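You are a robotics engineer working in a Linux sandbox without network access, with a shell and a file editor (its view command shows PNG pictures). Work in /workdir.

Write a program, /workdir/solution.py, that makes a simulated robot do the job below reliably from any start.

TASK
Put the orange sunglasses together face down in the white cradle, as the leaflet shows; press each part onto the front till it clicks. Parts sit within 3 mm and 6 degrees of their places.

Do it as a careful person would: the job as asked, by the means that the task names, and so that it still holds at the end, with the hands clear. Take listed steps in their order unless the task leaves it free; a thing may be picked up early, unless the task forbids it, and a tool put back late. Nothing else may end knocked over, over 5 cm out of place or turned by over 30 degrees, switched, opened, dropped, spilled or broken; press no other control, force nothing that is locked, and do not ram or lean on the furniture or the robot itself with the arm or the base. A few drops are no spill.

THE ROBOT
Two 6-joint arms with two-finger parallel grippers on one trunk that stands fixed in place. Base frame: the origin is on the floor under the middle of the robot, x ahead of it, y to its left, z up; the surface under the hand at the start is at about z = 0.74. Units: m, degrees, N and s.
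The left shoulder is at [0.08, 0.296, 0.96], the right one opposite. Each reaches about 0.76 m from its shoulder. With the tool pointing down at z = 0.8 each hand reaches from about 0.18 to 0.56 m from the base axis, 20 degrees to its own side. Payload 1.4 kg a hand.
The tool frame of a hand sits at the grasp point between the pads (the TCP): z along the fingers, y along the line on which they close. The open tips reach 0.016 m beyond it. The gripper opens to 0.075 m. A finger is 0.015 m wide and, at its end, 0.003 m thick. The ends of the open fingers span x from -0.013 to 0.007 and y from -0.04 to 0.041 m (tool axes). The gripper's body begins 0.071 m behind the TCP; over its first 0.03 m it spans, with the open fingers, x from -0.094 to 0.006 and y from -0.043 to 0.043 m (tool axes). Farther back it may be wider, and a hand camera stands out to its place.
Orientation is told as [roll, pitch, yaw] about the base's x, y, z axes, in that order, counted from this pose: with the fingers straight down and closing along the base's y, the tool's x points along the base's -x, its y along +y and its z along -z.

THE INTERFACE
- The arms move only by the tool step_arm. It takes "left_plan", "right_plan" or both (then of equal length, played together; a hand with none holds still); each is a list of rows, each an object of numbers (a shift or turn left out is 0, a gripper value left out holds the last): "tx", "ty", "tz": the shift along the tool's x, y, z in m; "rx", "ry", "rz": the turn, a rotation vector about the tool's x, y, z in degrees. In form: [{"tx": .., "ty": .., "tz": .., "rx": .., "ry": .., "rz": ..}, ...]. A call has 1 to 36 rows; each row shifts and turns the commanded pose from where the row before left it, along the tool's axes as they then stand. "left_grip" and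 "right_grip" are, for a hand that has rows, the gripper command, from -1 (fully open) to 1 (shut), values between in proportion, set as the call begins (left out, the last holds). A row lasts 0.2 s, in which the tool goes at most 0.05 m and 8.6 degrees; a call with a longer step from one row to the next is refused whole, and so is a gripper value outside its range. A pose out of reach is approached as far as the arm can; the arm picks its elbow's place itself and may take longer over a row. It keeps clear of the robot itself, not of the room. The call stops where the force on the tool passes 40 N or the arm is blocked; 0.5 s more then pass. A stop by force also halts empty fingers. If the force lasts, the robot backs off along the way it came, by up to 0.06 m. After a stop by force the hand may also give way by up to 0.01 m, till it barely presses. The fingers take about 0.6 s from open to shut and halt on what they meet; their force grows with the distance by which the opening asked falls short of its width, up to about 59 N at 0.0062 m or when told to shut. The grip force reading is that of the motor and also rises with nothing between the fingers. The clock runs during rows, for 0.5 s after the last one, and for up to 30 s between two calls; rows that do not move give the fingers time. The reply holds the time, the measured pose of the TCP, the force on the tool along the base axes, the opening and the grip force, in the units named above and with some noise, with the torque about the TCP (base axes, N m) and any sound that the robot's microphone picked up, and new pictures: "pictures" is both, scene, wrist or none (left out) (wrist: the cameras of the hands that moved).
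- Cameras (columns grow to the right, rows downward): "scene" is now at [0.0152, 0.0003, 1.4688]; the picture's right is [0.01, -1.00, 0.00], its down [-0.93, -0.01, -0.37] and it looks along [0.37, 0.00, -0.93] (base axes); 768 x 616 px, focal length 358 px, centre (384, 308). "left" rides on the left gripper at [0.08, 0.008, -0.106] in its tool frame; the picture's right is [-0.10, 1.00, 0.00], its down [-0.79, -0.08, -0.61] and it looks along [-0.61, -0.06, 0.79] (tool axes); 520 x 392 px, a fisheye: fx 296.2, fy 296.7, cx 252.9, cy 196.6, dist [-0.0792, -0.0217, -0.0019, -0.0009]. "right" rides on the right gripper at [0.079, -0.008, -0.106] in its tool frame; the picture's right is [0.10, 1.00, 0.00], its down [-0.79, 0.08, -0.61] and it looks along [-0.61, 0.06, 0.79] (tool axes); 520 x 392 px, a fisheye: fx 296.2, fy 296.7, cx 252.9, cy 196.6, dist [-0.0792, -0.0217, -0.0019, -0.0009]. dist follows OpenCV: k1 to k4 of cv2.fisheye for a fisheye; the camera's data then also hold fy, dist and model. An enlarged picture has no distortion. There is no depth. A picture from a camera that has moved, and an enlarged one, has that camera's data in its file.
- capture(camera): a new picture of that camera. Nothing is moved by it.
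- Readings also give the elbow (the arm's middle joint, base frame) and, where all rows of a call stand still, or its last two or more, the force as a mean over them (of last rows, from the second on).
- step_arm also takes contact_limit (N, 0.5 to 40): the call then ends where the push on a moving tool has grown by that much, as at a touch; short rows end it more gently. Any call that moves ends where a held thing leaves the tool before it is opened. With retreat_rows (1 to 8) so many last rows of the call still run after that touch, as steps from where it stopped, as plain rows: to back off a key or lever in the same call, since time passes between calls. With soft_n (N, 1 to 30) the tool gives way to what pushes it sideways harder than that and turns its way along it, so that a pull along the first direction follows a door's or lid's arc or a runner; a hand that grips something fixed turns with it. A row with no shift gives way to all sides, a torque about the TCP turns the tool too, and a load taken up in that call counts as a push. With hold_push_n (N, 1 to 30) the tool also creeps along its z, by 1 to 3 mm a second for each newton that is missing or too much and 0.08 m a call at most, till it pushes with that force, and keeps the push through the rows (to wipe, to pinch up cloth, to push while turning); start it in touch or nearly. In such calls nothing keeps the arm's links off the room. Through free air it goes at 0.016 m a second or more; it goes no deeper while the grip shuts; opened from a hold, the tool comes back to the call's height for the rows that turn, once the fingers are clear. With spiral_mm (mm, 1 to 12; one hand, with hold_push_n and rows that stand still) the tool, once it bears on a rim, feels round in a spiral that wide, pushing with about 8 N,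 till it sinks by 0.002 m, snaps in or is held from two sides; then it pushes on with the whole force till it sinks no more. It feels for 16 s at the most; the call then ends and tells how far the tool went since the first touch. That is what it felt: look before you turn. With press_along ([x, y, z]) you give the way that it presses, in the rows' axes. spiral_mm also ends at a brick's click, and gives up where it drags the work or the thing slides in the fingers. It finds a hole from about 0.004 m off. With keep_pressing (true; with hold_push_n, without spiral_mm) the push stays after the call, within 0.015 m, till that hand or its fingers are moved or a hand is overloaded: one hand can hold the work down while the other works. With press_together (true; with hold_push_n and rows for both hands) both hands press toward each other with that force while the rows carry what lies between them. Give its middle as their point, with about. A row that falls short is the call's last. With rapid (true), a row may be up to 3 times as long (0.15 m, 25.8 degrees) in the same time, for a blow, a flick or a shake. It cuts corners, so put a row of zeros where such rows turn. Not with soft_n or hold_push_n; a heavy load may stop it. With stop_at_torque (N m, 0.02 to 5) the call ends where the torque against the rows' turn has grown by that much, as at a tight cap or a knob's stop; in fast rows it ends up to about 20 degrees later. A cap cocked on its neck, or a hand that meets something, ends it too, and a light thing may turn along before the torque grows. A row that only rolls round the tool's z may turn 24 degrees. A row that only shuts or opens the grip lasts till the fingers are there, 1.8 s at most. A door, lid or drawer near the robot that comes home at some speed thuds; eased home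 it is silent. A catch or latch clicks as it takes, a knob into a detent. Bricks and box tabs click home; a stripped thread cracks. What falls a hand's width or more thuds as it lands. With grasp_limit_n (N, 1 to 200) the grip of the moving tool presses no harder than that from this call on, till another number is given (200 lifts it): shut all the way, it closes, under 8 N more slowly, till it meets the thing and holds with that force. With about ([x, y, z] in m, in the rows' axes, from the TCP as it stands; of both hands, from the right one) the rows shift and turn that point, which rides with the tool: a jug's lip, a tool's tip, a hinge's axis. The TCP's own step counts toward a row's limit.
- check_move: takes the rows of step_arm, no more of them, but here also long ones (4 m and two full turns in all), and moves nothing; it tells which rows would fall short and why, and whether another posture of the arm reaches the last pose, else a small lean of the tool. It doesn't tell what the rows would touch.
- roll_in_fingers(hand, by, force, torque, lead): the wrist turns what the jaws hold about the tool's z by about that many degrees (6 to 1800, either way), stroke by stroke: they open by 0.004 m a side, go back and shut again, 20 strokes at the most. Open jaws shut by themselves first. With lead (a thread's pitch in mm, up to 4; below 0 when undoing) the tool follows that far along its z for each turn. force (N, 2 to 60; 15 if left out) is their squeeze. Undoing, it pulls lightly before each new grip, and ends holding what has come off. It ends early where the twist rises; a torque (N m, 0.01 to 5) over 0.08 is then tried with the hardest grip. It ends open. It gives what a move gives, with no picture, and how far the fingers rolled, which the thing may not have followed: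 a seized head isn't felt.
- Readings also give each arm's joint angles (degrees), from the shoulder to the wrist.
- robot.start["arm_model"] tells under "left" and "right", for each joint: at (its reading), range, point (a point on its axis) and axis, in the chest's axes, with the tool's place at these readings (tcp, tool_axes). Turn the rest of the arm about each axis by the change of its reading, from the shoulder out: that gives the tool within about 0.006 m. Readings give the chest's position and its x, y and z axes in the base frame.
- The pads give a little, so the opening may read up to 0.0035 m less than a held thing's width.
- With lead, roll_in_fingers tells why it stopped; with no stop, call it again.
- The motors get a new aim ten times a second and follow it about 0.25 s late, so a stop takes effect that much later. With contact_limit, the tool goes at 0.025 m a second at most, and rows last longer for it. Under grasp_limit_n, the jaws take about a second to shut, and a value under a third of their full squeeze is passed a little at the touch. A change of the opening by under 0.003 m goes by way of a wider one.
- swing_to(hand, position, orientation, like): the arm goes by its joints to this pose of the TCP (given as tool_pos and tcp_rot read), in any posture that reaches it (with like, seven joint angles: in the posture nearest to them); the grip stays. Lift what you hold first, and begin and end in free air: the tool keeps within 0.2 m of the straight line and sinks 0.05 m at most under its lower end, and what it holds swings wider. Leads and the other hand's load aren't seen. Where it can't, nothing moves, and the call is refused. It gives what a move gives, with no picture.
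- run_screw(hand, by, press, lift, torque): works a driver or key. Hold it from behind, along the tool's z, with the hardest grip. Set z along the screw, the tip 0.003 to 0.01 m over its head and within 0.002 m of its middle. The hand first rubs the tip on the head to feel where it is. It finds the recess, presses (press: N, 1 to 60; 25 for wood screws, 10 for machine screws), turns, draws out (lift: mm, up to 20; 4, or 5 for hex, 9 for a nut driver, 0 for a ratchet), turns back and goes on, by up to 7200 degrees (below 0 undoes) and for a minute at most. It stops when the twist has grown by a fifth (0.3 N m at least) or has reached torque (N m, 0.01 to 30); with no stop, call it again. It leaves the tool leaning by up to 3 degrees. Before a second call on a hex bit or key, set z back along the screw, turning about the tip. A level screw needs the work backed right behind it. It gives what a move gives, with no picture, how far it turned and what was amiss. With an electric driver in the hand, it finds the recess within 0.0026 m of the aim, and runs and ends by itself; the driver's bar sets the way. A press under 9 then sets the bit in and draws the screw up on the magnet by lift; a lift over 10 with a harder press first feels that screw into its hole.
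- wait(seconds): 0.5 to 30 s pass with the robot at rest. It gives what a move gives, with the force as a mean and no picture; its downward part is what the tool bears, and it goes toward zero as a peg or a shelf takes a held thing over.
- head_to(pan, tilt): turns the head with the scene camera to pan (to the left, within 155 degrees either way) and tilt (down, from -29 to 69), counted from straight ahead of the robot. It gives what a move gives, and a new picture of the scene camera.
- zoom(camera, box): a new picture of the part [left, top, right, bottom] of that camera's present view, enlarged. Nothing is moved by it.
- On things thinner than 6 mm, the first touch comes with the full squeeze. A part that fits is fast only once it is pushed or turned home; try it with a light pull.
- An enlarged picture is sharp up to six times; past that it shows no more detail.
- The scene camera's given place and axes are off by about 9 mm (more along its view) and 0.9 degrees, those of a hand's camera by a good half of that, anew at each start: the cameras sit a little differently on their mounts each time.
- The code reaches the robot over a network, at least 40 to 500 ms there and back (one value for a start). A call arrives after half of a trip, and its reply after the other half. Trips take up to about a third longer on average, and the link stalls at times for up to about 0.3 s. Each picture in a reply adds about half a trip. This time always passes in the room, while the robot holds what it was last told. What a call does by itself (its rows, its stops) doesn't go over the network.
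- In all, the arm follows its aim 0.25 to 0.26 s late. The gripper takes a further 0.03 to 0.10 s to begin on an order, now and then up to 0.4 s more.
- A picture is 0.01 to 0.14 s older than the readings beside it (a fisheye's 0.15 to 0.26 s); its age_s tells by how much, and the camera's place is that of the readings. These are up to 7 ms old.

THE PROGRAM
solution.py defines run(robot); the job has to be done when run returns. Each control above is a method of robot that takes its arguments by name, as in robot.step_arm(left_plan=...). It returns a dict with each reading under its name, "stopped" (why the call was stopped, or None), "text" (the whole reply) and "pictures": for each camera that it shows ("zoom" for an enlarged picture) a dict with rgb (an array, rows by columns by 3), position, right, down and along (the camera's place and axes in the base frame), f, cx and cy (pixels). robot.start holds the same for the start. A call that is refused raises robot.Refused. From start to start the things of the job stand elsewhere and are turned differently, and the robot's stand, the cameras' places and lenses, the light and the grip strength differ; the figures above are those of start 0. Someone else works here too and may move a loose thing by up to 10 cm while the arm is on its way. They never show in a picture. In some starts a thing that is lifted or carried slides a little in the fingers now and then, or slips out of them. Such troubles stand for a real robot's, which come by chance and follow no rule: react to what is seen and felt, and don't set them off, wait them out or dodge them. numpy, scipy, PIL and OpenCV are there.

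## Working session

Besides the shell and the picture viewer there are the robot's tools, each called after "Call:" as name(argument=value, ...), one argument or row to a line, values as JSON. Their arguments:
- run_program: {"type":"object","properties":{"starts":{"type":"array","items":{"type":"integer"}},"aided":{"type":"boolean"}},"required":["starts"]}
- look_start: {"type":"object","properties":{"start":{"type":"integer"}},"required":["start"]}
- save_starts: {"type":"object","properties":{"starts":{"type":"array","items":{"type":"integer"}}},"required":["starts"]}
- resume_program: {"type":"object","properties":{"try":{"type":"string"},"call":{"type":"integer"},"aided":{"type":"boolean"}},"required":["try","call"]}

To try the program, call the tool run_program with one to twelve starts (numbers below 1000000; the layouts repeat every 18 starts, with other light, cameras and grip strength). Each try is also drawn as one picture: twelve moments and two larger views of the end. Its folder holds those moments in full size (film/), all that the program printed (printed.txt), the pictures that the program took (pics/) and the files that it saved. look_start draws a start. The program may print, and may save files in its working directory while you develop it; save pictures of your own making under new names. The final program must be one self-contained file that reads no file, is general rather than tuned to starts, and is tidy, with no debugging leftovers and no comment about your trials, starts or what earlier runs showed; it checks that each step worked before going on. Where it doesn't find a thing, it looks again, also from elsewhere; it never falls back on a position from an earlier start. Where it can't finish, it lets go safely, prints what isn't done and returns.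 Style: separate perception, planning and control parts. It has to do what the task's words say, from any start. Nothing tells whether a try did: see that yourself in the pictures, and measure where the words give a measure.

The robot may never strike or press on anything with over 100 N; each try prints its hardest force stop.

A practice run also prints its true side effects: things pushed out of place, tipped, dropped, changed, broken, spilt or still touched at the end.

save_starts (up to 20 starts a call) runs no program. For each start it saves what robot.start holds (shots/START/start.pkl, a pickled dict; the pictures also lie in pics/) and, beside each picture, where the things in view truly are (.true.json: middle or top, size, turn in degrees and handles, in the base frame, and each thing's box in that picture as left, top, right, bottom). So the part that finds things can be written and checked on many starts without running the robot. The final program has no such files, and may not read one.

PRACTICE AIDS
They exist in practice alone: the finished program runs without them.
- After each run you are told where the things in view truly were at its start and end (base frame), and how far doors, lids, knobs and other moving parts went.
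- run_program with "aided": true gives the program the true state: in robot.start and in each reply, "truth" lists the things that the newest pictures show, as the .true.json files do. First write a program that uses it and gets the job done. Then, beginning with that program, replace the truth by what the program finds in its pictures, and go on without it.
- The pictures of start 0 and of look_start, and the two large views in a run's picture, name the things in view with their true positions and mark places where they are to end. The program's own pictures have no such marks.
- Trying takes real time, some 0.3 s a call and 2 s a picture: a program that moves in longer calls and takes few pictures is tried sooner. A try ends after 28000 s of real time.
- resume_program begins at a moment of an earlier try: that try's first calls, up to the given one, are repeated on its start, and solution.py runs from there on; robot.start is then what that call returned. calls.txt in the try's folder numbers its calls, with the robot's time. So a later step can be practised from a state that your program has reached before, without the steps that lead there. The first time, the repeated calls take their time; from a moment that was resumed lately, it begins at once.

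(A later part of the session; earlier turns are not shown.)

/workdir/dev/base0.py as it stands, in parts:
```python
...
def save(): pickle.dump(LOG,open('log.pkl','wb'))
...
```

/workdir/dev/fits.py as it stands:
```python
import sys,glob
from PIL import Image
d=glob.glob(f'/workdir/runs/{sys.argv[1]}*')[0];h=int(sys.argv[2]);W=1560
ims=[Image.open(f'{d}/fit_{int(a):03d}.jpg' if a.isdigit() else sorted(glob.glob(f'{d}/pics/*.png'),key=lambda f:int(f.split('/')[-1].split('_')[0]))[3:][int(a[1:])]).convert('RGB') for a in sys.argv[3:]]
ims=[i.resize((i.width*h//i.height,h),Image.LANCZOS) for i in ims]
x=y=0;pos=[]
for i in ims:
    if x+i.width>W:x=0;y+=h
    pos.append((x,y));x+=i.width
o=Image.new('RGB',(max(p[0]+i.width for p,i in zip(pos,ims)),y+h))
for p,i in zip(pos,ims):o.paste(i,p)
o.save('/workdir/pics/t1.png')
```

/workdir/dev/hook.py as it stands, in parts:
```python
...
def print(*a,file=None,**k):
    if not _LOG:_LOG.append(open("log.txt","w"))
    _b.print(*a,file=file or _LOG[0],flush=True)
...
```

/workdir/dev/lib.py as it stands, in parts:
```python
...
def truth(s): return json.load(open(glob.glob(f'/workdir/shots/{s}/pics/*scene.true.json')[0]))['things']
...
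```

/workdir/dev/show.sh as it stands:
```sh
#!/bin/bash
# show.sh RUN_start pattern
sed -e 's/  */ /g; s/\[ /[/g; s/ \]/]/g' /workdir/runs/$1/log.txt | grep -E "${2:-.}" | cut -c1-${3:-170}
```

```bash
cd /workdir && python3 dev/fits.py 025_start41 380 217 218 219 221 222 223 230 231 && dev/show.sh 025_start41 . 200 | awk '/\[301 /,/\[330 /'
```

```text
[301 f216 p132] == nose pad left lean 0 heading 0 cost 0 False
[304 f217 p133] locate 0.77 167 (332.1,24.6,740.0 yaw 120.1 tilt 0.0)
[304 f217 p133] seen [-1.9 -3.2 -47.6 -0.1 -0.4 -0.3]
[308 f218 p134] locate 0.74 154 (332.2,25.5,739.9 yaw 120.6 tilt 0.1)
[308 f218 p134] seen [-0.7 0.3 -14.5 0.1 0.1 0.4]
[310 f218 p134] land 2.5 [-2.1, 0.6, 9.9]
[310 f218 p134] sounded 1.5
[311 f219 p135] locate 0.43 88 (333.4,27.2,741.5 yaw 120.3 tilt 0.0)
[311 f219 p135] TROUBLE the nose pad is not where it was
[317 f220 p137] found ['(332.5,25.4,740.0 yaw 120.4 tilt 0.0)']
[317 f220 p137] == nose pad left lean 0 heading 0 cost 0 False
[319 f221 p138] locate 0.76 180 (333.5,25.6,740.0 yaw 120.3 tilt 0.1)
[319 f221 p138] seen [0.6 6.2 -48.8 -0.2 -0.5 -0.8]
[323 f222 p139] locate 0.69 144 (332.8,25.9,739.9 yaw 120.8 tilt 0.1)
[323 f222 p139] seen [0.4 0.8 -15.2 -0.1 0.2 0.5]
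[325 f222 p139] land 2.6 [-2.6, 2.7, 12.0]
[325 f222 p139] sounded 1.6
[326 f223 p140] locate 0.44 91 (332.8,26.2,741.5 yaw 120.6 tilt 0.1)
[326 f223 p140] TROUBLE the nose pad is not where it was
[332 f224 p142] found ['(334.4,34.6,740.0 yaw 120.3 tilt 0.0)']
[332 f224 p142] == nose pad left lean 0 heading 0 cost 10 False
[334 f225 p143] locate 0.8 172 (333.0,26.2,740.0 yaw 120.2 tilt 0.1)
[334 f225 p143] seen [11.8 -5.6 -43.9 0. 0.2 -0.9]
[337 f226 p144] locate 0.75 156 (332.7,25.7,739.9 yaw 120.8 tilt 0.1)
[337 f226 p144] seen [1. -0.6 -14.2 0.4 0. 0.7]
[339 f226 p144] land 2.5 [-2.4, 1.8, 10.6]
[339 f226 p144] sounded 1.5
[340 f227 p145] locate 0.52 105 (332.8,26.0,741.4 yaw 120.5 tilt 0.1)
[340 f227 p145] TROUBLE the nose pad is not where it was
[346 f228 p147] found ['(334.3,34.5,740.0 yaw 120.2 tilt 0.0)']
[346 f228 p147] == nose pad left lean 0 heading 0 cost 20 False
[348 f229 p148] locate 0.84 195 (333.0,25.8,740.0 yaw 120.2 tilt 0.1)
[348 f229 p148] seen [13.9 -5.7 -47.3 -0.5 0. -1.1]
[350 f230 p149] locate 0.76 158 (332.9,25.7,739.9 yaw 120.9 tilt 0.2)
[350 f230 p149] seen [0.8 0.2 -16.4 0.2 1. 0.8]
[352 f230 p149] land 2.4 [-2.5, 2.0, 10.6]
[352 f230 p149] sounded 1.4
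[353 f231 p150] locate 0.46 94 (333.1,26.4,741.3 yaw 120.8 tilt 0.0)
[353 f231 p150] TROUBLE the nose pad is not where it was
[359 f232 p152] found ['(327.9,15.7,740.0 yaw 120.6 tilt 0.0)']
[359 f232 p152] == nose pad left lean 0 heading 180 cost 18 (326.4,-63.2,740.0 yaw 120.0 tilt 0.0)
[361 f233 p153] locate 0.75 201 (331.0,23.5,740.0 yaw 120.5 tilt 0.0)
[361 f233 p153] seen [-0.6 -8.4 -47. 0.2 -0.1 0.]
[363 f234 p154] locate 0.68 198 (331.1,23.8,740.0 yaw 120.5 tilt 0.0)
[363 f234 p154] seen [-1.1 0.2 -15. -0. -0.6 -0.9]
[365 f234 p154] land 2.0 [-3.1, 3.7, 8.5]
[366 f234 p154] land 4.0 [-0.1, 1.6, 13.5]
[366 f234 p154] sounded 0.5
[367 f235 p155] locate 0.58 165 (328.5,22.5,740.4 yaw 120.1 tilt 0.0)
[367 f235 p155] seen [-0.1 0.1 3.7 -0.6 0.6 -0.2]
[369 f236 p156] locate 0.67 189 (330.2,23.3,740.4 yaw 120.3 tilt 0.2)
[369 f236 p156] seen [3.3 -0.2 0.5 -0.2 0.2 0.3]
[371 f237 p157] locate 0.7 195 (330.8,23.9,740.4 yaw 120.5 tilt 0.2)
[371 f237 p157] seen [0.8 1. -1.1 0.1 -0.2 0.1]
[374 f238 p158] load 0.92 0.2 0.0125 [0.1 -0.3 -0. -0. 0. -0.1] [0.1 -1.1 -0.9 -0. 0. -0.1]
[378 f238 p158] land 4.2 [-2.3, 3.9, 10.0]
[381 f238 p158] == nose pad left lean 0 heading 180 cost 18 (326.4,-63.2,740.0 yaw 120.0 tilt 0.0)
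[383 f239 p159] locate 0.77 227 (326.7,-63.0,740.0 yaw 120.4 tilt 0.3)
[383 f239 p159] seen [1.3 -2.4 -46.1 -0.5 0.8 0.5]
[386 f240 p160] locate 0.72 209 (326.5,-63.3,740.0 yaw 120.6 tilt 0.1)
[386 f240 p160] seen [-0.2 -0.4 -15.1 0.1 0.3 0.1]
[388 f240 p160] land 3.0 [-1.1, 1.1, 9.1]
[388 f240 p160] sounded 2.0
[389 f241 p161] locate 0.62 175 (323.4,-64.6,742.0 yaw 120.1 tilt 0.0)
[389 f241 p161] seen [-2.6 -0.2 3.9 -0.1 0.5 -0.2]
[391 f242 p162] locate 0.74 206 (324.9,-63.9,741.9 yaw 120.7 tilt 0.0)
[391 f242 p162] seen [1.5 0. -0.4 0.2 -0.1 0.6]
[394 f243 p163] load 0.95 0.1 0.0125 [0. 0.1 -0. -0. 0. -0.] [0. -2.5 0.5 -0. 0. -0.]
[398 f243 p163] land 3.9 [0.1, 0.9, 11.0]
[401 f243 p163] == nose pad left lean 0 heading 180 cost 18 (326.4,-63.2,740.0 yaw 120.0 tilt 0.0)
[403 f244 p164] locate 0.83 246 (328.1,-63.0,740.0 yaw 120.0 tilt 0.3)
[403 f244 p164] seen [2. -1.9 -45.8 -0.3 0.2 0.]
[407 f245 p165] locate 0.8 234 (327.1,-63.7,740.0 yaw 120.0 tilt 0.1)
[407 f245 p165] seen [-1. -0.7 -16.4 0.1 0. 0.4]
[409 f245 p165] land 3.0 [-3.4, 4.8, 9.1]
[409 f245 p165] sounded 2.1
[410 f246 p166] locate 0.61 174 (324.1,-64.9,742.1 yaw 119.8 tilt 0.1)
[410 f246 p166] seen [-1.8 -0.1 3.9 0.2 0.6 -0.3]
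[412 f247 p167] locate 0.67 184 (326.2,-64.1,742.0 yaw 119.9 tilt 0.1)
[412 f247 p167] seen [3.2 1.3 1.5 -0.3 0.2 -0.]
[414 f248 p168] locate 0.68 193 (326.2,-63.9,742.0 yaw 120.2 tilt 0.1)
[414 f248 p168] seen [-0.2 -0.2 -0.9 0.1 -0.1 0.1]
[417 f249 p169] load 0.87 0.3 0.0125 [0.1 0.4 -0. -0. 0. 0.2] [0.1 -0.6 -0.6 -0.2 0. 0.2]
[421 f249 p169] land 4.3 [0.4, 0.7, 9.8]
[424 f249 p169] == nose pad left lean 0 heading 180 cost 18 (326.4,-63.2,740.0 yaw 120.0 tilt 0.0)
[426 f250 p170] locate 0.78 231 (325.9,-62.0,740.0 yaw 120.5 tilt 0.2)
[426 f250 p170] seen [0.5 -1.7 -45.7 0.2 0.3 0.9]
[429 f251 p171] locate 0.72 208 (325.5,-62.2,740.0 yaw 120.8 tilt 0.2)
[429 f251 p171] seen [0. 0.6 -14.5 -0.2 0.2 0.1]
[431 f251 p171] land 3.1 [0.4, -0.5, 10.2]
[431 f251 p171] sounded 2.1
[432 f252 p172] locate 0.59 168 (322.3,-63.7,742.1 yaw 120.2 tilt 0.0)
[432 f252 p172] seen [-2.6 -1. 3.9 -0. 0.6 -0.3]
[434 f253 p173] locate 0.68 191 (324.4,-62.6,742.1 yaw 120.7 tilt 0.1)
[434 f253 p173] seen [2.1 -0.6 -0.2 -0.1 -0. 0.5]
[436 f254 p174] locate 0.63 177 (323.8,-63.2,742.0 yaw 120.5 tilt 0.1)
[436 f254 p174] seen [0.6 0.4 1. 0.1 -0.1 -0.1]
[439 f255 p175] load 0.84 1.0 0.0129 [-0. -1.3 0. -0. 0. 0.] [-0. -1.8 2.4 0. 0. 0.]
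[443 f255 p175] land 4.0 [-0.8, 1.8, 9.8]
[446 f255 p175] == nose pad left lean 0 heading 180 cost 18 (326.4,-63.2,740.0 yaw 120.0 tilt 0.0)
[448 f256 p176] locate 0.78 229 (327.7,-61.9,740.0 yaw 120.0 tilt 0.2)
[448 f256 p176] seen [2.8 -1.5 -44.4 -0.1 0.1 0.1]
[451 f257 p177] locate 0.73 212 (326.6,-62.4,740.0 yaw 120.1 tilt 0.1)
[451 f257 p177] seen [-1.5 -0.5 -14.9 0.2 0.1 0.1]
[453 f257 p177] land 3.4 [0.0, 1.5, 7.4]
[453 f257 p177] sounded 2.4
[454 f258 p178] locate 0.54 155 (324.0,-63.6,742.3 yaw 119.8 tilt 0.0)
[454 f258 p178] TROUBLE the nose pad is not where it was
Stopped, as the nose pad is not where it was. Not fitted: nose pad, brow bar, left temple, right temple.
```

View /workdir/pics/t1.png

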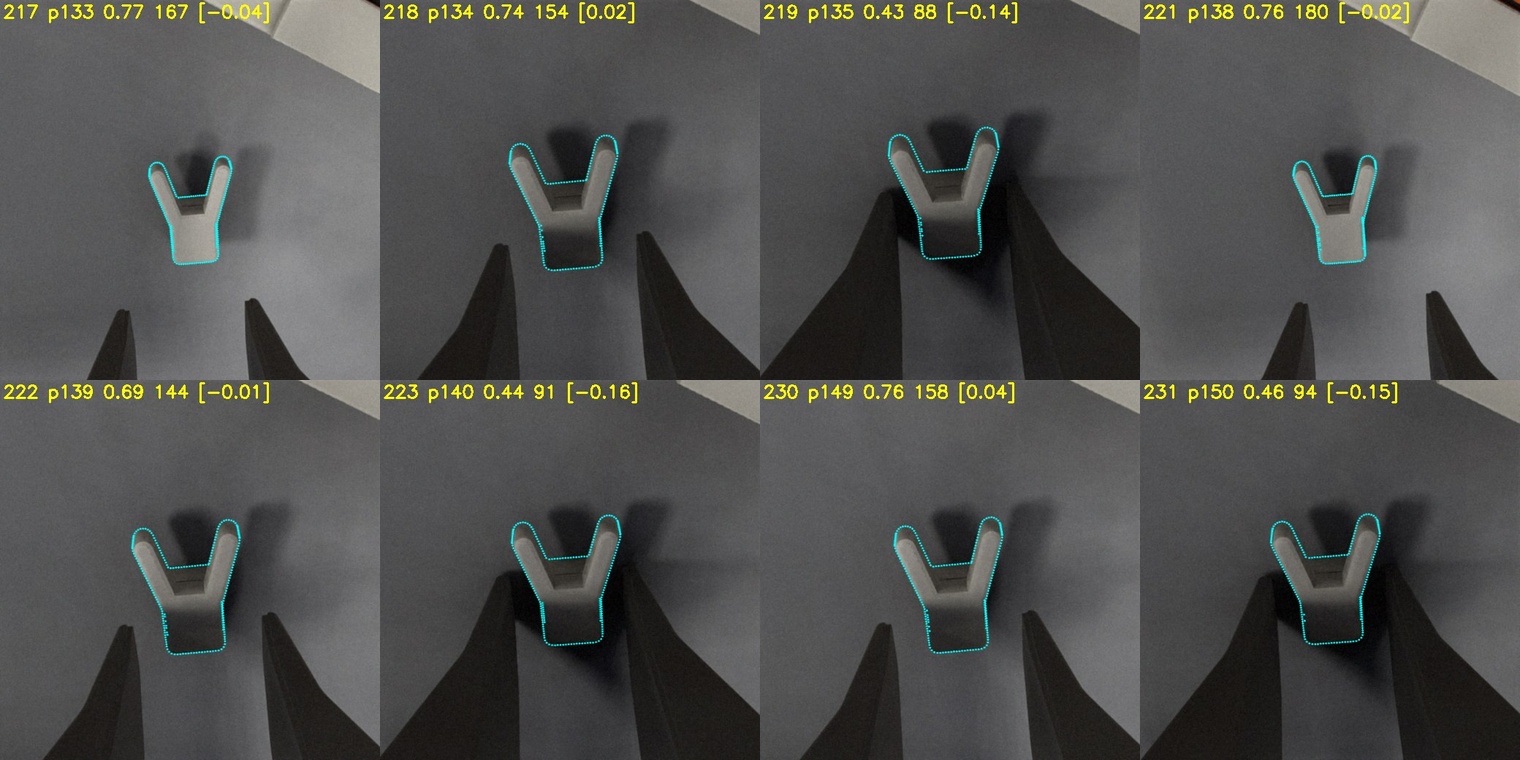

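```bash
cd /workdir && cat > dev/sink.py <<'E'
import sys,re,glob,numpy as np
for run in sys.argv[1:]:
  for d in sorted(glob.glob(f'/workdir/runs/{run}*')):
    T={}
    for l in open(d+'/trace.txt'):
        m=re.match(r'(\d+) (\S+) (\S+) (\{.*\}) t (\S+) \[([^\]]*)\] \[([^\]]*)\] (\S+)',l)
        if m:T[int(m[1])]=(m[4],np.array(eval(m[6]))*1e3,eval(m[7]),float(m[8]))
    seen=None
    for l in open(d+'/log.txt'):
        m=re.match(r'\[(\d+) f(\d+) p(\d+)\] (\S+) ?(.*)',l)
        if not m: continue
        c,f,p,t,r=m.groups();c=int(c)
        if t=='==':name=r[:42]
        if t=='seen':seen=(c,r)
        if t=='load' and seen:
            ks=[k for k in T if k<=seen[0]];a=T[max(ks)];k=min(k for k in T if k>seen[0]);b=T[k]
            print(d[-7:],name.ljust(42),'seen',' '.join(seen[1].strip('[]').split()[:3]).ljust(16),'shut',np.round(b[1]-a[1],1),'F',a[2][2],b[2][2],'L',' '.join(re.findall(r'\[([^\]]*)\]',r)[-1].split()[:3]),'w',b[3]);seen=None
E
python3 dev/sink.py 024 025 | grep -E "front|lens" | sed 's/  */ /g' | sort -k2,2 -s
```

```text
start20 front left lean 10 heading 0 cost 9 False seen -0.3 0.2 -0.1 shut [-0.2 0. -0.5] F 1.2 4.3 L -0. 0.4 0.4 w 0.0212
start21 front left lean 5 heading 0 cost 5 False seen -1.2 0.7 0.3 shut [-0.3 0.4 -0.5] F 1.5 2.5 L -0. -0.7 0.6 w 0.0212
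start22 front left lean 0 heading 0 cost 0 False seen -0.4 0.6 0. shut [-0.1 0.2 -0.1] F 1.2 3.3 L -0. -0.4 0.3 w 0.0212
start23 front left lean 0 heading 0 cost 0 False seen -0.3 0.1 1.1 shut [ 0.1 -0.9 -0.5] F 0.8 4.1 L -0. -0.1 1.3 w 0.0213
start24 front left lean 10 heading 0 cost 9 False seen 0.3 0. -0.1 shut [ 0.5 -1.1 -1.4] F 0.3 0.3 L -0.1 1.8 2.8 w 0.0216
start24 front left lean 10 heading 0 cost 9 False seen 0.8 -0.2 1.4 shut [ 1.1 -0.3 -1.2] F 1.1 2.5 L -0.1 -0.1 2.9 w 0.0211
start24 front left lean 10 heading 0 cost 19 False seen 0.7 1.2 -0.4 shut [0.8 0.2 0. ] F 1.3 4.0 L -0. 0.6 -0.1 w 0.0211
start25 front left lean 25 heading 0 cost 18 False seen 0.6 -0.7 0.5 shut [ 0.7 -0.8 -1. ] F 0.9 2.2 L -0. 0.6 1.8 w 0.0205
start25 front left lean 25 heading 0 cost 19 False seen 1. 0. 1.1 shut [1.2 0.3 0. ] F 1.4 0.4 L -0. 0.3 1.7 w 0.0205
start25 front left lean 25 heading 0 cost 31 False seen -0.4 1.3 -0.7 shut [ 0.2 -0.3 -0.2] F 2.5 3.9 L -0. -0. -0.5 w 0.0203
start26 front left lean 0 heading 0 cost 0 False seen -0.5 0. -0.3 shut [ 0.5 0.1 -0.4] F 1.5 1.0 L -0. -0.1 0.3 w 0.0211
start38 front left lean 10 heading 0 cost 7 False seen -0.5 -0.9 0.1 shut [-0.2 -0.5 -0.4] F 0.9 3.5 L 0. -0.2 0.5 w 0.0214
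start40 front left lean 0 heading 0 cost 0 False seen 0.2 -0.8 -0.1 shut [-0.1 -0.1 -0.2] F 2.4 2.6 L -0. 0.2 0.1 w 0.0211
start41 front left lean 0 heading 0 cost 0 False seen 1. -0.3 1.5 shut [-0.1 -0.5 0. ] F 1.9 3.4 L 0. 1.3 1.6 w 0.0218
start41 front left lean 0 heading 0 cost 0 False seen 0.8 0.2 -0. shut [ 0. -1.2 -0.2] F 1.6 3.6 L -0. 1.2 0.2 w 0.0218
start21 left lens left lean 0 heading -90 cost 0 F seen 0.1 0.1 -0.6 shut [-0.1 0.5 -0.9] F 0.6 2.1 L 0.4 -0.1 0.2 w 0.0399
start24 left lens left lean 0 heading 90 cost 0 Fa seen 0.1 0.7 -0.1 shut [-0.3 0.2 -0.7] F 1.5 3.4 L -0.4 -0. 0.3 w 0.0397
start25 left lens left lean 0 heading 90 cost 2 Fa seen 0.5 0.4 -0.9 shut [-0.2 0.3 -0.8] F 2.3 2.8 L -0.8 -0.1 -0.4 w 0.0398
start26 left lens left lean 0 heading -90 cost 0 F seen -0.4 0. 0.3 shut [-0.7 0.3 -1.2] F 2.1 -0.2 L -0.6 0.1 1.9 w 0.0398
start38 left lens left lean 0 heading -90 cost 3 F seen 0.8 0.1 -0.6 shut [-0.3 -0.5 -0.2] F 2.0 4.1 L 0.9 -0.1 -0.6 w 0.0398
start40 left lens left lean 0 heading -90 cost 0 F seen -0.8 1.5 0.3 shut [-0.2 0.9 -0.4] F 2.2 1.8 L -0.3 -0.1 0.6 w 0.0398
start41 left lens left lean 0 heading -90 cost 0 F seen 0.4 0.3 -0.4 shut [-0.1 -0.7 -0.5] F 1.8 2.9 L 0.9 0.1 -0.1 w 0.0398
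start20 right lens right lean 10 heading 90 cost 1 seen -0.3 -0.6 -0.5 shut [-0.7 -0.7 -2.8] F 1.0 -0.8 L -2.7 -0. 5.1 w 0.04
start21 right lens left lean 0 heading -90 cost 0 seen 0.4 -0.6 0.3 shut [ 0.4 0. -0.2] F 2.3 1.4 L 0.5 0. 0.4 w 0.0399
start22 right lens right lean 15 heading 90 cost 1 seen 1.5 0.3 0.5 shut [-0.4 0.7 -1.5] F 1.7 0.3 L -2.5 -0.2 5.3 w 0.04
start23 right lens left lean 0 heading 180 cost 18 seen -1.5 0.5 0.4 shut [ 1. -0.8 -0.5] F 1.1 1.7 L -0. 0.2 0.7 w 0.0508
start23 right lens right lean 5 heading 90 cost 4 seen 0.6 -0.3 0.2 shut [-0.6 1.1 0. ] F 1.7 1.9 L -0.9 0. 0.2 w 0.0398
start24 right lens left lean 0 heading -90 cost 0 seen -0.5 0.3 -0.9 shut [ 1.4 0.4 -0.4] F 1.4 -0.2 L -0.5 -0.3 -0.1 w 0.0397
start25 right lens left lean 25 heading -90 cost 2 seen -0.4 1.5 -0.1 shut [-0.1 0.1 -0.7] F 1.4 2.9 L 0.2 0. 0.8 w 0.0398
start26 right lens left lean 0 heading -90 cost 0 seen 0. -1.8 -0.2 shut [-0.1 0.4 -0.5] F 1.4 0.7 L -0. -0.1 0.6 w 0.0398
start38 right lens left lean 15 heading -90 cost 1 seen -0.3 0.8 0.6 shut [-0.3 -0.1 -0.3] F 2.0 1.9 L -0.1 -0.1 1.1 w 0.0398
start40 right lens left lean 0 heading -90 cost 0 seen 0. -0.3 -0.6 shut [-0.1 0.3 -0.4] F 1.8 2.4 L -0. -0.1 -0.3 w 0.0398
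start41 right lens left lean 0 heading -90 cost 0 seen 0.2 0.2 1.4 shut [ 1.1 -0.2 -0.8] F 2.3 0.6 L 1.4 0.1 2.9 w 0.0398
```

```bash
cd /workdir && dev/show.sh 025_start40 . 170 | awk '/\[226 /,/\[300 /' ; awk '$1>=238 && $1<=262' runs/025_start40/trace.txt | cut -c1-170
```

```text
[226 f178 p96] found ['(508.4,-161.1,760.0 yaw -84.4 tilt 0.0)', '(501.7,-102.6,760.0 yaw -84.8 tilt 0.0)']
[226 f178 p96] == left temple left lean 45 heading 0 cost 35 False
[228 f179 p97] locate 0.98 289 (510.1,-108.5,760.0 yaw -84.2 tilt 0.6)
[228 f179 p97] seen [-3.5 7.1 -91.2 0.1 0.5 0.6]
[233 f180 p98] locate 0.91 269 (527.2,-107.2,760.0 yaw -83.1 tilt 0.8)
[233 f180 p98] seen [14. 2.7 -95.1 0.7 0.3 1.]
[235 f181 p99] locate 1.0 257 (508.7,-110.6,760.0 yaw -83.2 tilt 0.8)
[235 f181 p99] seen [-18.3 -1.7 8.3 0.1 -0.3 -0.4]
[237 f182 p100] locate 0.85 201 (509.1,-109.6,760.0 yaw -83.6 tilt 0.8)
[237 f182 p100] seen [4.2 2.6 1.1 -0.4 -0.1 -0.1]
[239 f183 p101] locate 0.99 245 (510.0,-110.4,760.0 yaw -83.8 tilt 1.0)
[239 f183 p101] seen [-1.9 -1. -0.7 -0.1 0.1 -0.2]
[242 f184 p102] load 0.99 1.7 0.0043 [0.1 0. 1.8 -0. 0.2 -0.] [0.1 -0.2 1.4 0.3 0.2 -0.]
[244 f185 p103] load 0.99 3.4 0.0043 [0.1 0. -3.6 0. -0.1 -0.] [0.2 -0.2 -2.3 0.3 0. -0.1]
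[245 f189 p104] look [-1.6 -2.3 25.9 -1.5 0.1 -0.7] 0.87 [1. 2.8 -1.3 0.8 -0.1 1.7] 1.0 0.94 [-0.5 -1. 0.1] -1.0 
[247 f193 p105] look [5.2 0.8 17.8 0.7 -0.2 -0.2] 0.96 [1.3 2.1 -1.2 0. 0.1 0.6] 1.0 0.9 [-0.5 -1.3 0.3] 1.9 
[248 f193 p105] land 0.1 [0.4, -1.0, 2.4]
[249 f193 p105] land 0.9 [-1.2, 0.1, 4.2]
[250 f193 p105] land 2.7 [-1.1, 0.4, 5.7]
[251 f197 p106] look [6.5 4.4 4.4 1.7 -0.4 -0.] 0.92 [0.4 1.1 -1.2 -0.2 0.1 0.3] 1.0 0.88 [-0.3 -0.9 0.1] 5.7 TOUCH
[251 f197 p106] gauged 4.6
[253 f201 p107] look [-0.1 0.5 10.7 0.1 0. 0.2] 0.92 [0.2 1.5 -0.2 0.1 -0. 0.4] 1.0 0.87 [-0.3 -0.9 0.2] 1.7 
[255 f205 p108] look [0.1 0.4 11.9 0.1 -0.1 0.2] 0.93 [0.9 0.6 -0.3 -0. -0.1 0.] 0.99 0.87 [-0.2 -0.9 0.1] 1.8 
[256 f205 p108] down 4.9 [-2.3, 0.1, 8.3] clicks 0 elbow 136.9
[257 f209 p109] look [0.9 7.7 8.9 1.9 -0.2 0.3] 0.91 [0.9 -0.2 -1.3 -0.1 -0. 0.1] 0.96 0.85 [-0. -0.7 0.1] 8.3 TOUCH
[259 f210 p110] load 0.9 3.5 0.0043 [0.1 0. -3.7 -0. -0.1 -0.] [0.1 -6.8 -1.2 -4.3 -0.1 -0.1]
[261 f214 p111] look [3.4 -3.2 13.3 -0.8 0.4 0.2] 0.92 [-0.1 0.9 0.4 0.2 -0.1 0.2] 0.99 0.89 [-0.3 -1. 0.1] 2.4 
[263 f218 p112] look [3.7 -0.7 13.3 0.1 -0. -0.] 0.93 [1.1 0. 0.4 0.1 0.1 0.] 1.0 0.91 [-0.3 -1.1 0.1] 2.0 
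[264 f218 p112] land 0.5 [0.2, -0.1, 1.3]
[265 f218 p112] land 2.1 [-0.7, -0.5, 3.5]
[266 f222 p113] look [4.5 1. 5.5 0.5 -0.1 0.] 0.92 [-0.1 0. -0.1 -0. 0. 0.1] 1.0 0.81 [-0.1 -1. 0.1] 3.5 TOUCH
[266 f222 p113] gauged 3.5
[268 f226 p114] look [0.7 0.9 11.8 -0. 0.1 0.2] 0.9 [-0.2 0.4 -0.2 0. -0.1 0.1] 0.98 0.81 [-0.1 -1. 0.2] 2.2 
[270 f230 p115] look [0.1 -0.9 10.1 -0.4 0.1 0.2] 0.88 [0.2 0.3 0.3 0.1 -0.1 0.] 1.0 0.81 [-0.2 -0.9 0.] 1.3 
[272 f234 p116] look [1.7 0.6 11.5 -0.1 -0.2 -0.4] 0.9 [0.3 0. -0.2 0.1 0. 0.2] 1.0 0.85 [-0.2 -1. 0.1] 2.6 
[274 f238 p117] look [-0.6 1.2 13.1 0.4 0.2 0.2] 0.89 [-0.6 0.2 0.1 0. -0. 0.1] 0.95 0.82 [-0.1 -0.9 0.1] 2.4 
[276 f242 p118] look [-0.5 -0.6 10.5 -0.2 -0.1 0.] 0.89 [0.1 0. -0.2 0.1 -0. 0.1] 0.99 0.81 [-0.1 -1. 0.] 3.0 
[277 f242 p118] down 5.0 [-2.5, 0.4, 8.1] clicks 0 elbow 140.0
[278 f246 p119] look [1. 6.3 8.5 1.3 -0.3 0.1] 0.89 [1.2 -0.7 -0.7 -0.1 -0. -0.] 0.96 0.82 [0. -0.8 0.1] 8.1 TOUCH
[280 f247 p120] load 0.9 2.5 0.0043 [0. 0. -2.6 -0. 0.1 -0.] [-0.1 -12.2 0.1 -8. -0. -0.2]
[282 f251 p121] look [3.1 -3.1 13.7 -0.7 0.3 0.2] 0.9 [-0.8 0.7 0.2 0.2 -0. 0.2] 0.99 0.84 [-0. -0.9 0.1] 0.3 
[284 f255 p122] look [5.2 -0.7 14.2 0.2 0. 0.1] 0.93 [-0.4 0.2 0.3 0.1 -0. 0.1] 1.0 0.86 [-0.1 -1. 0.1] 2.7 
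[285 f255 p122] land 0.4 [-1.0, -0.1, 3.1]
[286 f255 p122] land 2.3 [-1.4, -0.3, 4.3]
[287 f259 p123] look [6.4 4.7 6.1 1.1 -0.2 0.1] 0.88 [-0.2 -0.3 -0.2 -0. 0. 0.1] 0.95 0.84 [-0.1 -1. 0.1] 4.3 TOUCH
[287 f259 p123] gauged 2.9
[289 f263 p124] look [0.2 1.1 9.9 -0.1 0.2 -0.2] 0.88 [0. 0.3 0.2 -0.1 -0.1 -0.1] 0.96 0.81 [-0.1 -1. 0.2] 1.9 
[290 f263 p124] down 5.2 [-3.4, -1.0, 8.2] clicks 0 elbow 143.0
[291 f267 p125] look [1. 6.8 8.8 1.3 0.1 -0.3] 0.9 [0. -0.2 -0.7 -0.1 -0. 0.] 0.95 0.84 [-0. -0.9 0.1] 8.2 TOUCH
[293 f268 p126] load 0.97 2.2 0.0043 [0.1 0. -2.3 -0. 0.1 -0.] [-0.1 -17.2 1.5 -11.7 0.1 -0.2]
[295 f272 p127] look [1.7 -1.3 13.2 -0.6 0.3 0.7] 0.9 [0.2 0.4 0.6 0.2 -0.1 -0.] 0.97 0.85 [-0.1 -1.1 0.1] 2.7 
[297 f276 p128] look [4.8 0.2 14.3 0. -0.1 0.] 0.91 [0.2 0.3 0. 0.1 -0.1 -0.] 0.96 0.87 [0.1 -1.1 0.2] 3.0 
[298 f276 p128] land 1.3 [-0.3, -0.9, 3.5]
[299 f276 p128] land 2.9 [-2.5, 0.6, 6.2]
[300 f280 p129] look [5.9 4.1 6.7 0.9 -0.3 -0.3] 0.89 [-0.4 -0.4 -0.5 -0. -0.1 -0.1] 0.97 0.84 [-0. -1.1 0.3] 6.2 TOUCH
238 step_arm left {'left_plan': 25} t 498.9 [0.4975, -0.1033, 0.836] [-6.8, 6.2, -0.2] 0.0312 0.1 None []
240 step_arm left {'left_plan': 8, 'grasp_limit_n': 40, 'left_grip': 1.0} t 502.3 [0.4972, -0.1025, 0.8347] [0.9, -1.0, 0.6] 0.0043 34.7 None []
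241 step_arm left {'left_plan': 6} t 504.1 [0.4977, -0.1045, 0.8563] [-0.8, 1.1, -2.4] 0.0043 34.4 None []
243 step_arm left {'left_plan': 32} t 511.5 [0.4185, 0.1737, 0.8757] [-0.2, -0.7, -1.0] 0.0043 30.9 None []
246 step_arm left {'left_plan': 10} t 515.2 [0.4194, 0.167, 0.8671] [-1.6, 0.4, 1.9] 0.0043 30.2 None []
248 step_arm left {'left_plan': 7} t 518.0 [0.4193, 0.1677, 0.8549] [0.4, -1.0, 2.4] 0.0043 30.8 None []
249 step_arm left {'left_plan': 3} t 519.3 [0.4214, 0.1671, 0.8533] [-1.2, 0.1, 4.2] 0.0043 30.5 None []
250 step_arm left {'left_plan': 3} t 520.5 [0.4222, 0.1663, 0.8526] [-1.1, 0.4, 5.7] 0.0043 30.3 None []
252 step_arm left {'left_plan': 13} t 524.5 [0.4214, 0.1724, 0.8541] [0.1, -1.3, 1.7] 0.0043 29.9 None []
254 step_arm left {'left_plan': 12} t 528.2 [0.4216, 0.1716, 0.8551] [-0.1, 0.6, 1.8] 0.0043 30.1 None []
256 step_arm left {'left_plan': 6} t 530.8 [0.4264, 0.1705, 0.8507] [-2.3, 0.1, 8.3] 0.0043 30.3 None []
258 step_arm left {'left_plan': 7} t 533.6 [0.4282, 0.1683, 0.8774] [0.5, 0.6, -2.5] 0.0043 29.5 None []
260 step_arm left {'left_plan': 10} t 536.5 [0.419, 0.1684, 0.8607] [-1.8, -0.8, 2.4] 0.0043 30.2 None []
262 step_arm left {'left_plan': 11} t 540.0 [0.42, 0.1673, 0.8608] [-0.4, -0.2, 2.0] 0.0043 30.0 None []
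```

```bash
cd /workdir && cat > dev/cut.py <<'E'
# cut.py RUN cx cy half pN... : crops of raw pictures, enlarged
import sys,glob
from PIL import Image,ImageDraw
d=glob.glob(f'/workdir/runs/{sys.argv[1]}*')[0];cx,cy,h=map(int,sys.argv[2:5])
P=sorted(glob.glob(f'{d}/pics/*.png'),key=lambda f:int(f.split('/')[-1].split('_')[0]))[3:]
ims=[]
for a in sys.argv[5:]:
    im=Image.open(P[int(a[1:])]).convert('RGB').crop((cx-h,cy-h,cx+h,cy+h)).resize((380,380),Image.BICUBIC).point(lambda v:min(255,int(255*(v/255)**.7)))
    ImageDraw.Draw(im).text((4,4),a,fill=(255,255,0));ims.append(im)
o=Image.new('RGB',(380*min(4,len(ims)),380*((len(ims)+3)//4)))
for k,i in enumerate(ims):o.paste(i,(380*(k%4),380*(k//4)))
o.save('/workdir/pics/t1.png')
E
python3 dev/fits.py 025_start40 390 184 185 197 209 210 222 247
```

```text
(no output)
```

View /workdir/pics/t1.png

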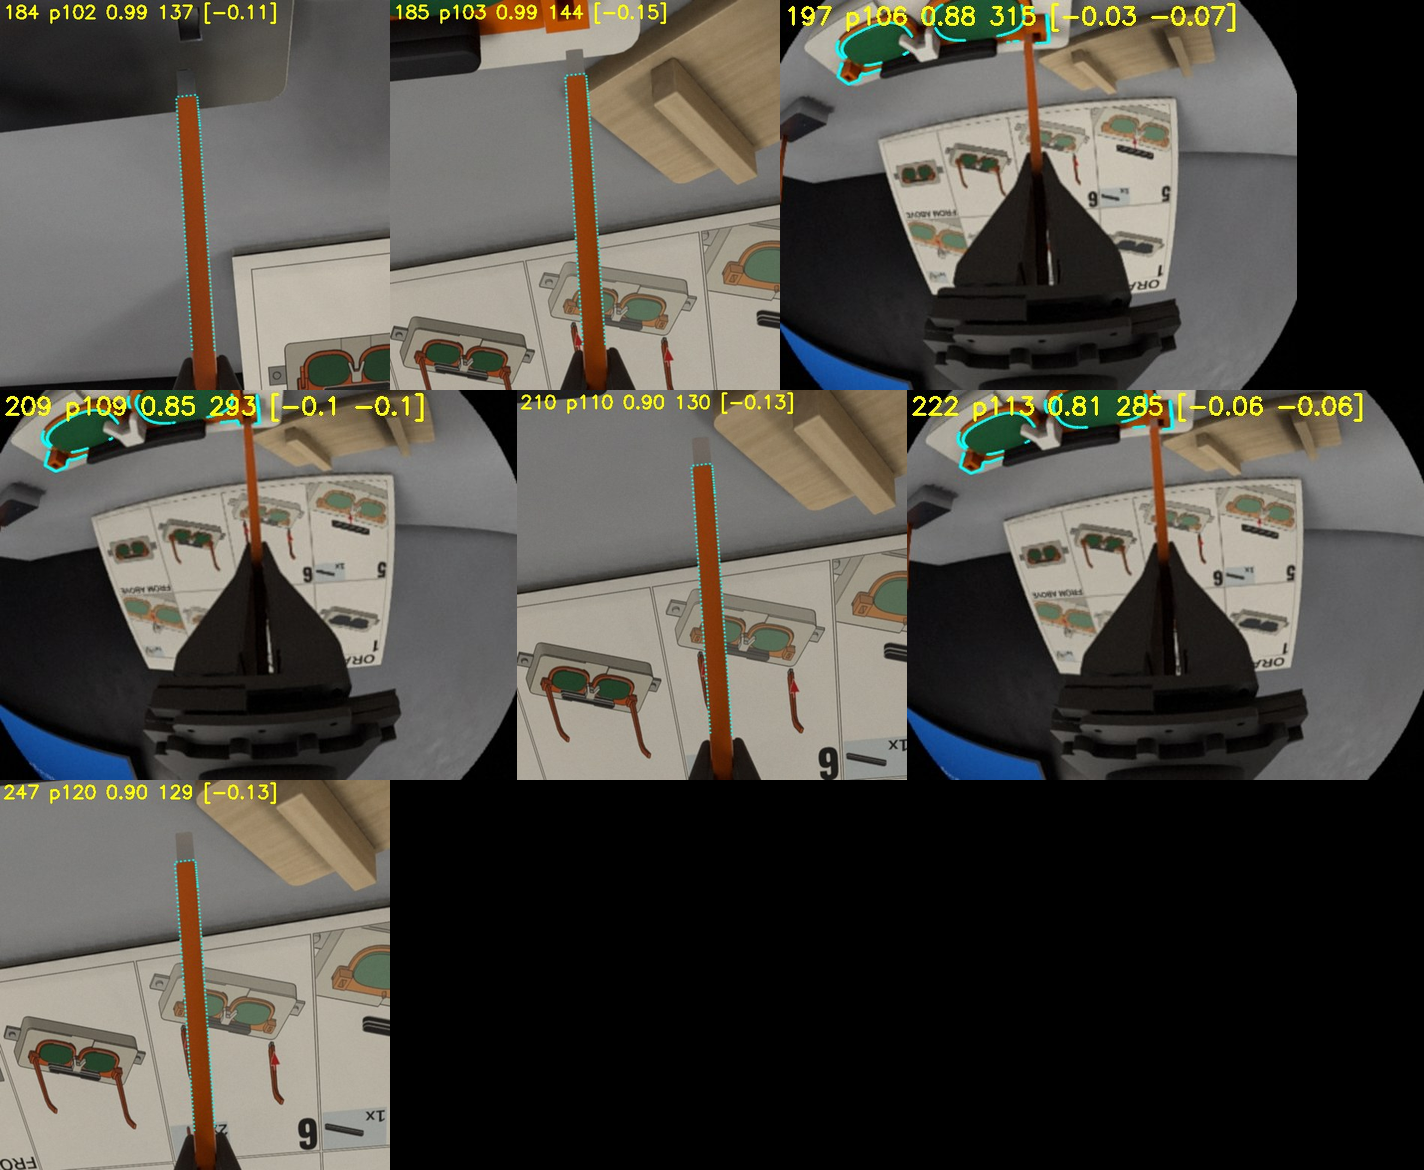

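```bash
cd /workdir && dev/show.sh 025_start40 . 170 | awk '/\[377 /,/\[432 /' ; awk '$1>=396 && $1<=425' runs/025_start40/trace.txt | cut -c1-150; python3 - <<'E'
exec(open('/workdir/dev/lib.py').read())
for s in range(18):
    t=truth(s)
    c=[x for x in t if 'cradle' in x['name']][0]
    print(s,np.round(c.get('centre',c.get('top')),3),c['yaw'],[ (np.round(x['centre'][:2],2).tolist(),round(x['yaw'])) for x in t if 'temple arm'==x['name']])
E
```

```text
[377 f405 p165] found ['(508.5,-161.2,760.0 yaw -84.5 tilt 0.0)']
[377 f405 p165] == right temple right lean 20 heading 0 cost 14 False
[379 f406 p166] locate 1.0 290 (507.4,-167.2,760.0 yaw -83.8 tilt 0.3)
[379 f406 p166] seen [1.2 9.3 -88.4 -0.2 -0.4 -0.1]
[382 f407 p167] locate 0.91 268 (506.9,-167.4,760.0 yaw -83.4 tilt 0.3)
[382 f407 p167] seen [0.3 0.4 -85.2 0.4 -0. 0.3]
[384 f408 p168] locate 1.0 269 (506.8,-167.1,760.0 yaw -83.5 tilt 0.1)
[384 f408 p168] seen [0. 0.5 0.3 -0.1 0.4 -0.1]
[387 f409 p169] load 0.94 0.2 0.0043 [-0. 0. 0.1 -0. 0.1 0.1] [-0. -0.9 0.8 0.4 0.1 0.1]
[389 f410 p170] load 0.95 0.0 0.0043 [0. 0. -0.1 -0. 0. 0.1] [-0. -0.9 0.8 0.4 0.1 0.2]
[390 f414 p171] look [-4.2 -5.3 34.1 0.4 0.1 0.5] 0.78 [0.9 0.8 -1.2 -0.7 0.7 0.4] 0.98 0.94 [0.6 -0.9 -0.1] -0.4 
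[392 f418 p172] look [6.6 0.8 13.5 -0.1 -0.4 -1.] 0.97 [0.7 -0.3 -0. -0. 0.4 0.2] 0.99 0.95 [1. -0.9 -0.1] 1.9 
[394 f422 p173] look [7. -1.3 10.4 -0.5 -0.1 0.3] 0.96 [0. -0.1 0.7 0. 0.3 0.1] 0.97 0.96 [1.1 -1. -0.1] 0.8 
[396 f426 p174] look [2.3 1.8 17.2 0.5 0.3 -0.2] 0.97 [0.6 -0.2 -0.4 -0.1 -0.1 -0.] 0.98 0.96 [0.9 -1. -0.1] 1.1 
[398 f430 p175] look [5.8 0.2 15.4 -0.3 0. 0.] 0.98 [0. -0.6 -0.2 -0. 0.1 0.1] 1.0 0.95 [1. -1. -0.1] 1.4 
[399 f430 p175] land -0.6 [-0.5, 0.4, 2.3]
[400 f430 p175] land -0.8 [-0.7, 0.7, 2.2]
[401 f430 p175] land 0.5 [0.0, 1.7, 4.6]
[402 f430 p175] land 2.4 [-1.4, -1.4, 7.3]
[403 f434 p176] look [7.5 -0.3 0.8 -0.1 0.1 0.3] 0.97 [-0.3 -0.3 -0.5 -0.3 -0.2 -0.1] 0.98 0.97 [0.5 -0.9 -0.] 7.3 TOUCH
[403 f434 p176] gauged 8.2
[405 f438 p177] look [7.2 -3.5 8.6 -0.8 -0.9 -0.4] 0.9 [-0.9 -0.1 1.4 0.1 -0.3 -0.1] 0.96 0.98 [-0.2 -0.4 0.6] 2.9 
[407 f442 p178] look [7. -3.5 10. -0.3 -0.7 -1.5] 0.77 [-2.2 -0.5 1.9 0.3 -0.7 1.5] 0.93 0.94 [-0. 1.6 2.2] 2.0 
[409 f446 p179] look [6.6 -4.1 13.4 0.4 -1.7 -2.1] 0.71 [-2.1 -1.8 0.1 -0.2 0.4 -0.2] 0.91 0.8 [-0. 4. 3.8] 1.6 
[411 f448 p180] TROUBLE the cradle is not to be seen
[418 f448 p180] land 12.6 [-0.3, -0.7, 14.3]
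[424 f449 p182] found []
[426 f450 p184] found []
[428 f451 p186] found []
[430 f452 p188] found []
[432 f453 p190] found []
397 step_arm right {'right_plan': 10} t 757.9 [0.4221, 0.0221, 0.8708] [-0.3, -0.3, 1.4] 0.0043 35.1 None []
399 step_arm right {'right_plan': 6} t 760.1 [0.4215, 0.0214, 0.8603] [-0.5, 0.4, 2.3] 0.0043 34.8 None []
400 step_arm right {'right_plan': 3} t 761.4 [0.4218, 0.0211, 0.8576] [-0.7, 0.7, 2.2] 0.0043 34.3 None []
401 step_arm right {'right_plan': 3} t 762.6 [0.422, 0.0209, 0.8564] [0.0, 1.7, 4.6] 0.0043 35.0 None []
402 step_arm right {'right_plan': 3} t 763.8 [0.422, 0.0213, 0.8558] [-1.4, -1.4, 7.3] 0.0043 34.6 None []
404 step_arm right {'right_plan': 13} t 767.5 [0.4211, 0.0248, 0.8567] [-0.5, -0.8, 2.9] 0.0043 34.6 None []
406 step_arm right {'right_plan': 12} t 771.0 [0.4223, 0.0276, 0.8595] [0.0, -0.9, 2.0] 0.0043 34.3 None []
408 step_arm right {'right_plan': 12} t 774.6 [0.4257, 0.0294, 0.8612] [-0.9, -3.1, 1.6] 0.0043 34.7 None []
410 step_arm right {'right_plan': 12} t 778.1 [0.4338, 0.0429, 0.8594] [0.6, 0.3, 1.3] 0.0043 34.6 None []
412 step_arm right {'right_plan': 2} t 779.6 [0.4337, 0.043, 0.8592] [0.8, -0.3, 0.8] 0.0043 35.3 None []
413 step_arm right {'right_plan': 6} t 781.5 [0.4349, 0.0445, 0.8823] [0.3, 0.8, -3.0] 0.0043 34.6 None []
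414 step_arm right {'right_plan': 12} t 784.5 [0.4897, -0.167, 0.862] [4.5, 1.4, -1.0] 0.0043 34.6 None []
415 step_arm right {'right_plan': 11} t 787.4 [0.493, -0.165, 0.8494] [-0.7, 0.1, 1.2] 0.0043 34.9 None []
416 step_arm right {'right_plan': 11} t 790.2 [0.4911, -0.1674, 0.8473] [-0.7, 0.9, 4.6] 0.0043 35.2 None []
417 step_arm right {'right_plan': 12} t 793.3 [0.4925, -0.1671, 0.8472] [-2.4, 0.0, 6.1] 0.0043 35.1 None []
418 step_arm right {'right_plan': 10} t 795.9 [0.5167, -0.1628, 0.8409] [-0.3, -0.7, 14.3] 0.0043 35.2 None []
419 step_arm right {'right_plan': 7} t 797.9 [0.5206, -0.162, 0.8426] [-2.4, -0.9, 4.4] 0.0043 34.9 None []
420 step_arm right {'right_plan': 4, 'right_grip': 0.35} t 800.4 [0.5211, -0.1629, 0.8436] [0.1, -0.1, 0.6] 0.0246 0.0 None []
421 step_arm right {'right_plan': 13} t 803.6 [0.4781, -0.1667, 0.9097] [2.2, -0.1, -1.1] 0.0246 0.0 None []
422 step_arm right {'right_plan': 21} t 808.5 [0.2172, -0.502, 0.9629] [2.1, -2.7, 1.0] 0.0246 0.1 None []Traceback (most recent call last):
  File "<stdin>", line 4, in <module>
IndexError: list index out of range
```

```bash
cd /workdir && grep -H "slipped\|doesn't sit" runs/*/log.txt | cut -c1-140; awk '$1>=462 && $1<=470' runs/025_start25/trace.txt | cut -c1-250; python3 - <<'E'
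exec(open('/workdir/dev/lib.py').read())
for s in range(18):
    t=truth(s)
    if s==0: print([x['name'] for x in t])
    c=[x for x in t if 'frame front' not in x['name'] and ('jig' in x['name'] or 'cradle' in x['name'] or 'nest' in x['name'])]
    print(s,[(x['name'],np.round(x.get('centre',x.get('top')),3).tolist(),round(x['yaw'])) for x in c],[ (np.round(x['centre'][:2],2).tolist(),round(x['yaw'])) for x in t if 'temple arm'==x['name']])
E
```

```text
runs/019_start2/log.txt:[238 f249 p110] TROUBLE the brow bar doesn't sit in the fingers as it should
runs/023_start9/log.txt:[39 f18 p20] TROUBLE the front slipped out of the fingers
runs/024_start22/log.txt:[101 f69 p50] TROUBLE the lens slipped out of the fingers
runs/024_start22/log.txt:[119 f74 p56] TROUBLE the lens slipped out of the fingers
runs/025_start25/log.txt:[467 f372 p210] TROUBLE the brow bar slipped out of the fingers
462 step_arm left {'left_plan': 14} t 854.1 [0.4316, -0.019, 0.7527] [-2.5, 1.2, 2.4] 0.0229 0.1 None []
464 step_arm left {'left_plan': 8, 'grasp_limit_n': 40, 'left_grip': 1.0} t 857.2 [0.432, -0.0195, 0.7523] [-1.6, 0.9, 2.8] 0.0081 43.1 None []
465 step_arm left {'left_plan': 6} t 859.1 [0.4316, -0.0198, 0.7766] [1.5, -1.9, -2.2] 0.0081 43.0 None []
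467 step_arm left {'left_plan': 23} t 861.7 [0.4703, -0.0292, 0.8353] [4.4, -2.7, -1.9] 0.0 43.7 stopped in row 9 (left hand): the held thing left the tool; the commanded pose is now the measured one ['stopped in row 9 (left hand): the held thing lef
468 step_arm left {'left_plan': 2} t 862.8 [0.4736, -0.0318, 0.8383] [4.7, -3.5, -0.1] 0.0 43.3 None []
469 step_arm left {'left_plan': 4, 'left_grip': 0.39} t 864.8 [0.4736, -0.0316, 0.8379] [-0.5, -0.1, -0.3] 0.0229 0.1 None []
470 step_arm left {'left_plan': 8} t 867.1 [0.4625, -0.0082, 0.8739] [4.0, -3.2, -1.2] 0.0229 0.1 None []
['frame front', 'sun lens', 'sun lens', 'nose pad', 'brow bar', 'temple arm', 'temple arm', 'lens holder', 'frame rest', 'temple holder']
0 [] [([0.48, -0.18], -94), ([0.47, -0.24], -94)]
1 [] [([0.45, -0.16], -82), ([0.46, -0.22], -82)]
2 [] [([0.54, -0.16], -97), ([0.53, -0.21], -97)]
3 [] [([0.44, -0.08], -59), ([0.47, -0.13], -59)]
4 [] [([0.48, -0.11], -84), ([0.49, -0.17], -84)]
5 [] [([0.38, -0.14], -60), ([0.41, -0.2], -60)]
6 [] [([0.46, -0.02], -79), ([0.47, -0.08], -79)]
7 [] [([0.46, -0.18], -79), ([0.47, -0.24], -79)]
8 [] [([0.42, -0.19], -82), ([0.43, -0.25], -82)]
9 [] [([0.3, -0.18], -96), ([0.3, -0.23], -96)]
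10 [] [([0.6, -0.17], -84), ([0.61, -0.23], -84)]
11 [] [([0.5, -0.07], -108), ([0.48, -0.13], -108)]
12 [] [([0.37, -0.15], -86), ([0.37, -0.21], -86)]
13 [] [([0.49, -0.18], -100), ([0.48, -0.24], -100)]
14 [] [([0.44, -0.05], -99), ([0.44, -0.11], -99)]
15 [] [([0.5, -0.12], -73), ([0.52, -0.17], -73)]
16 [] [([0.34, -0.06], -53), ([0.38, -0.11], -53)]
17 [] [([0.41, -0.13], -117), ([0.38, -0.18], -117)]
```

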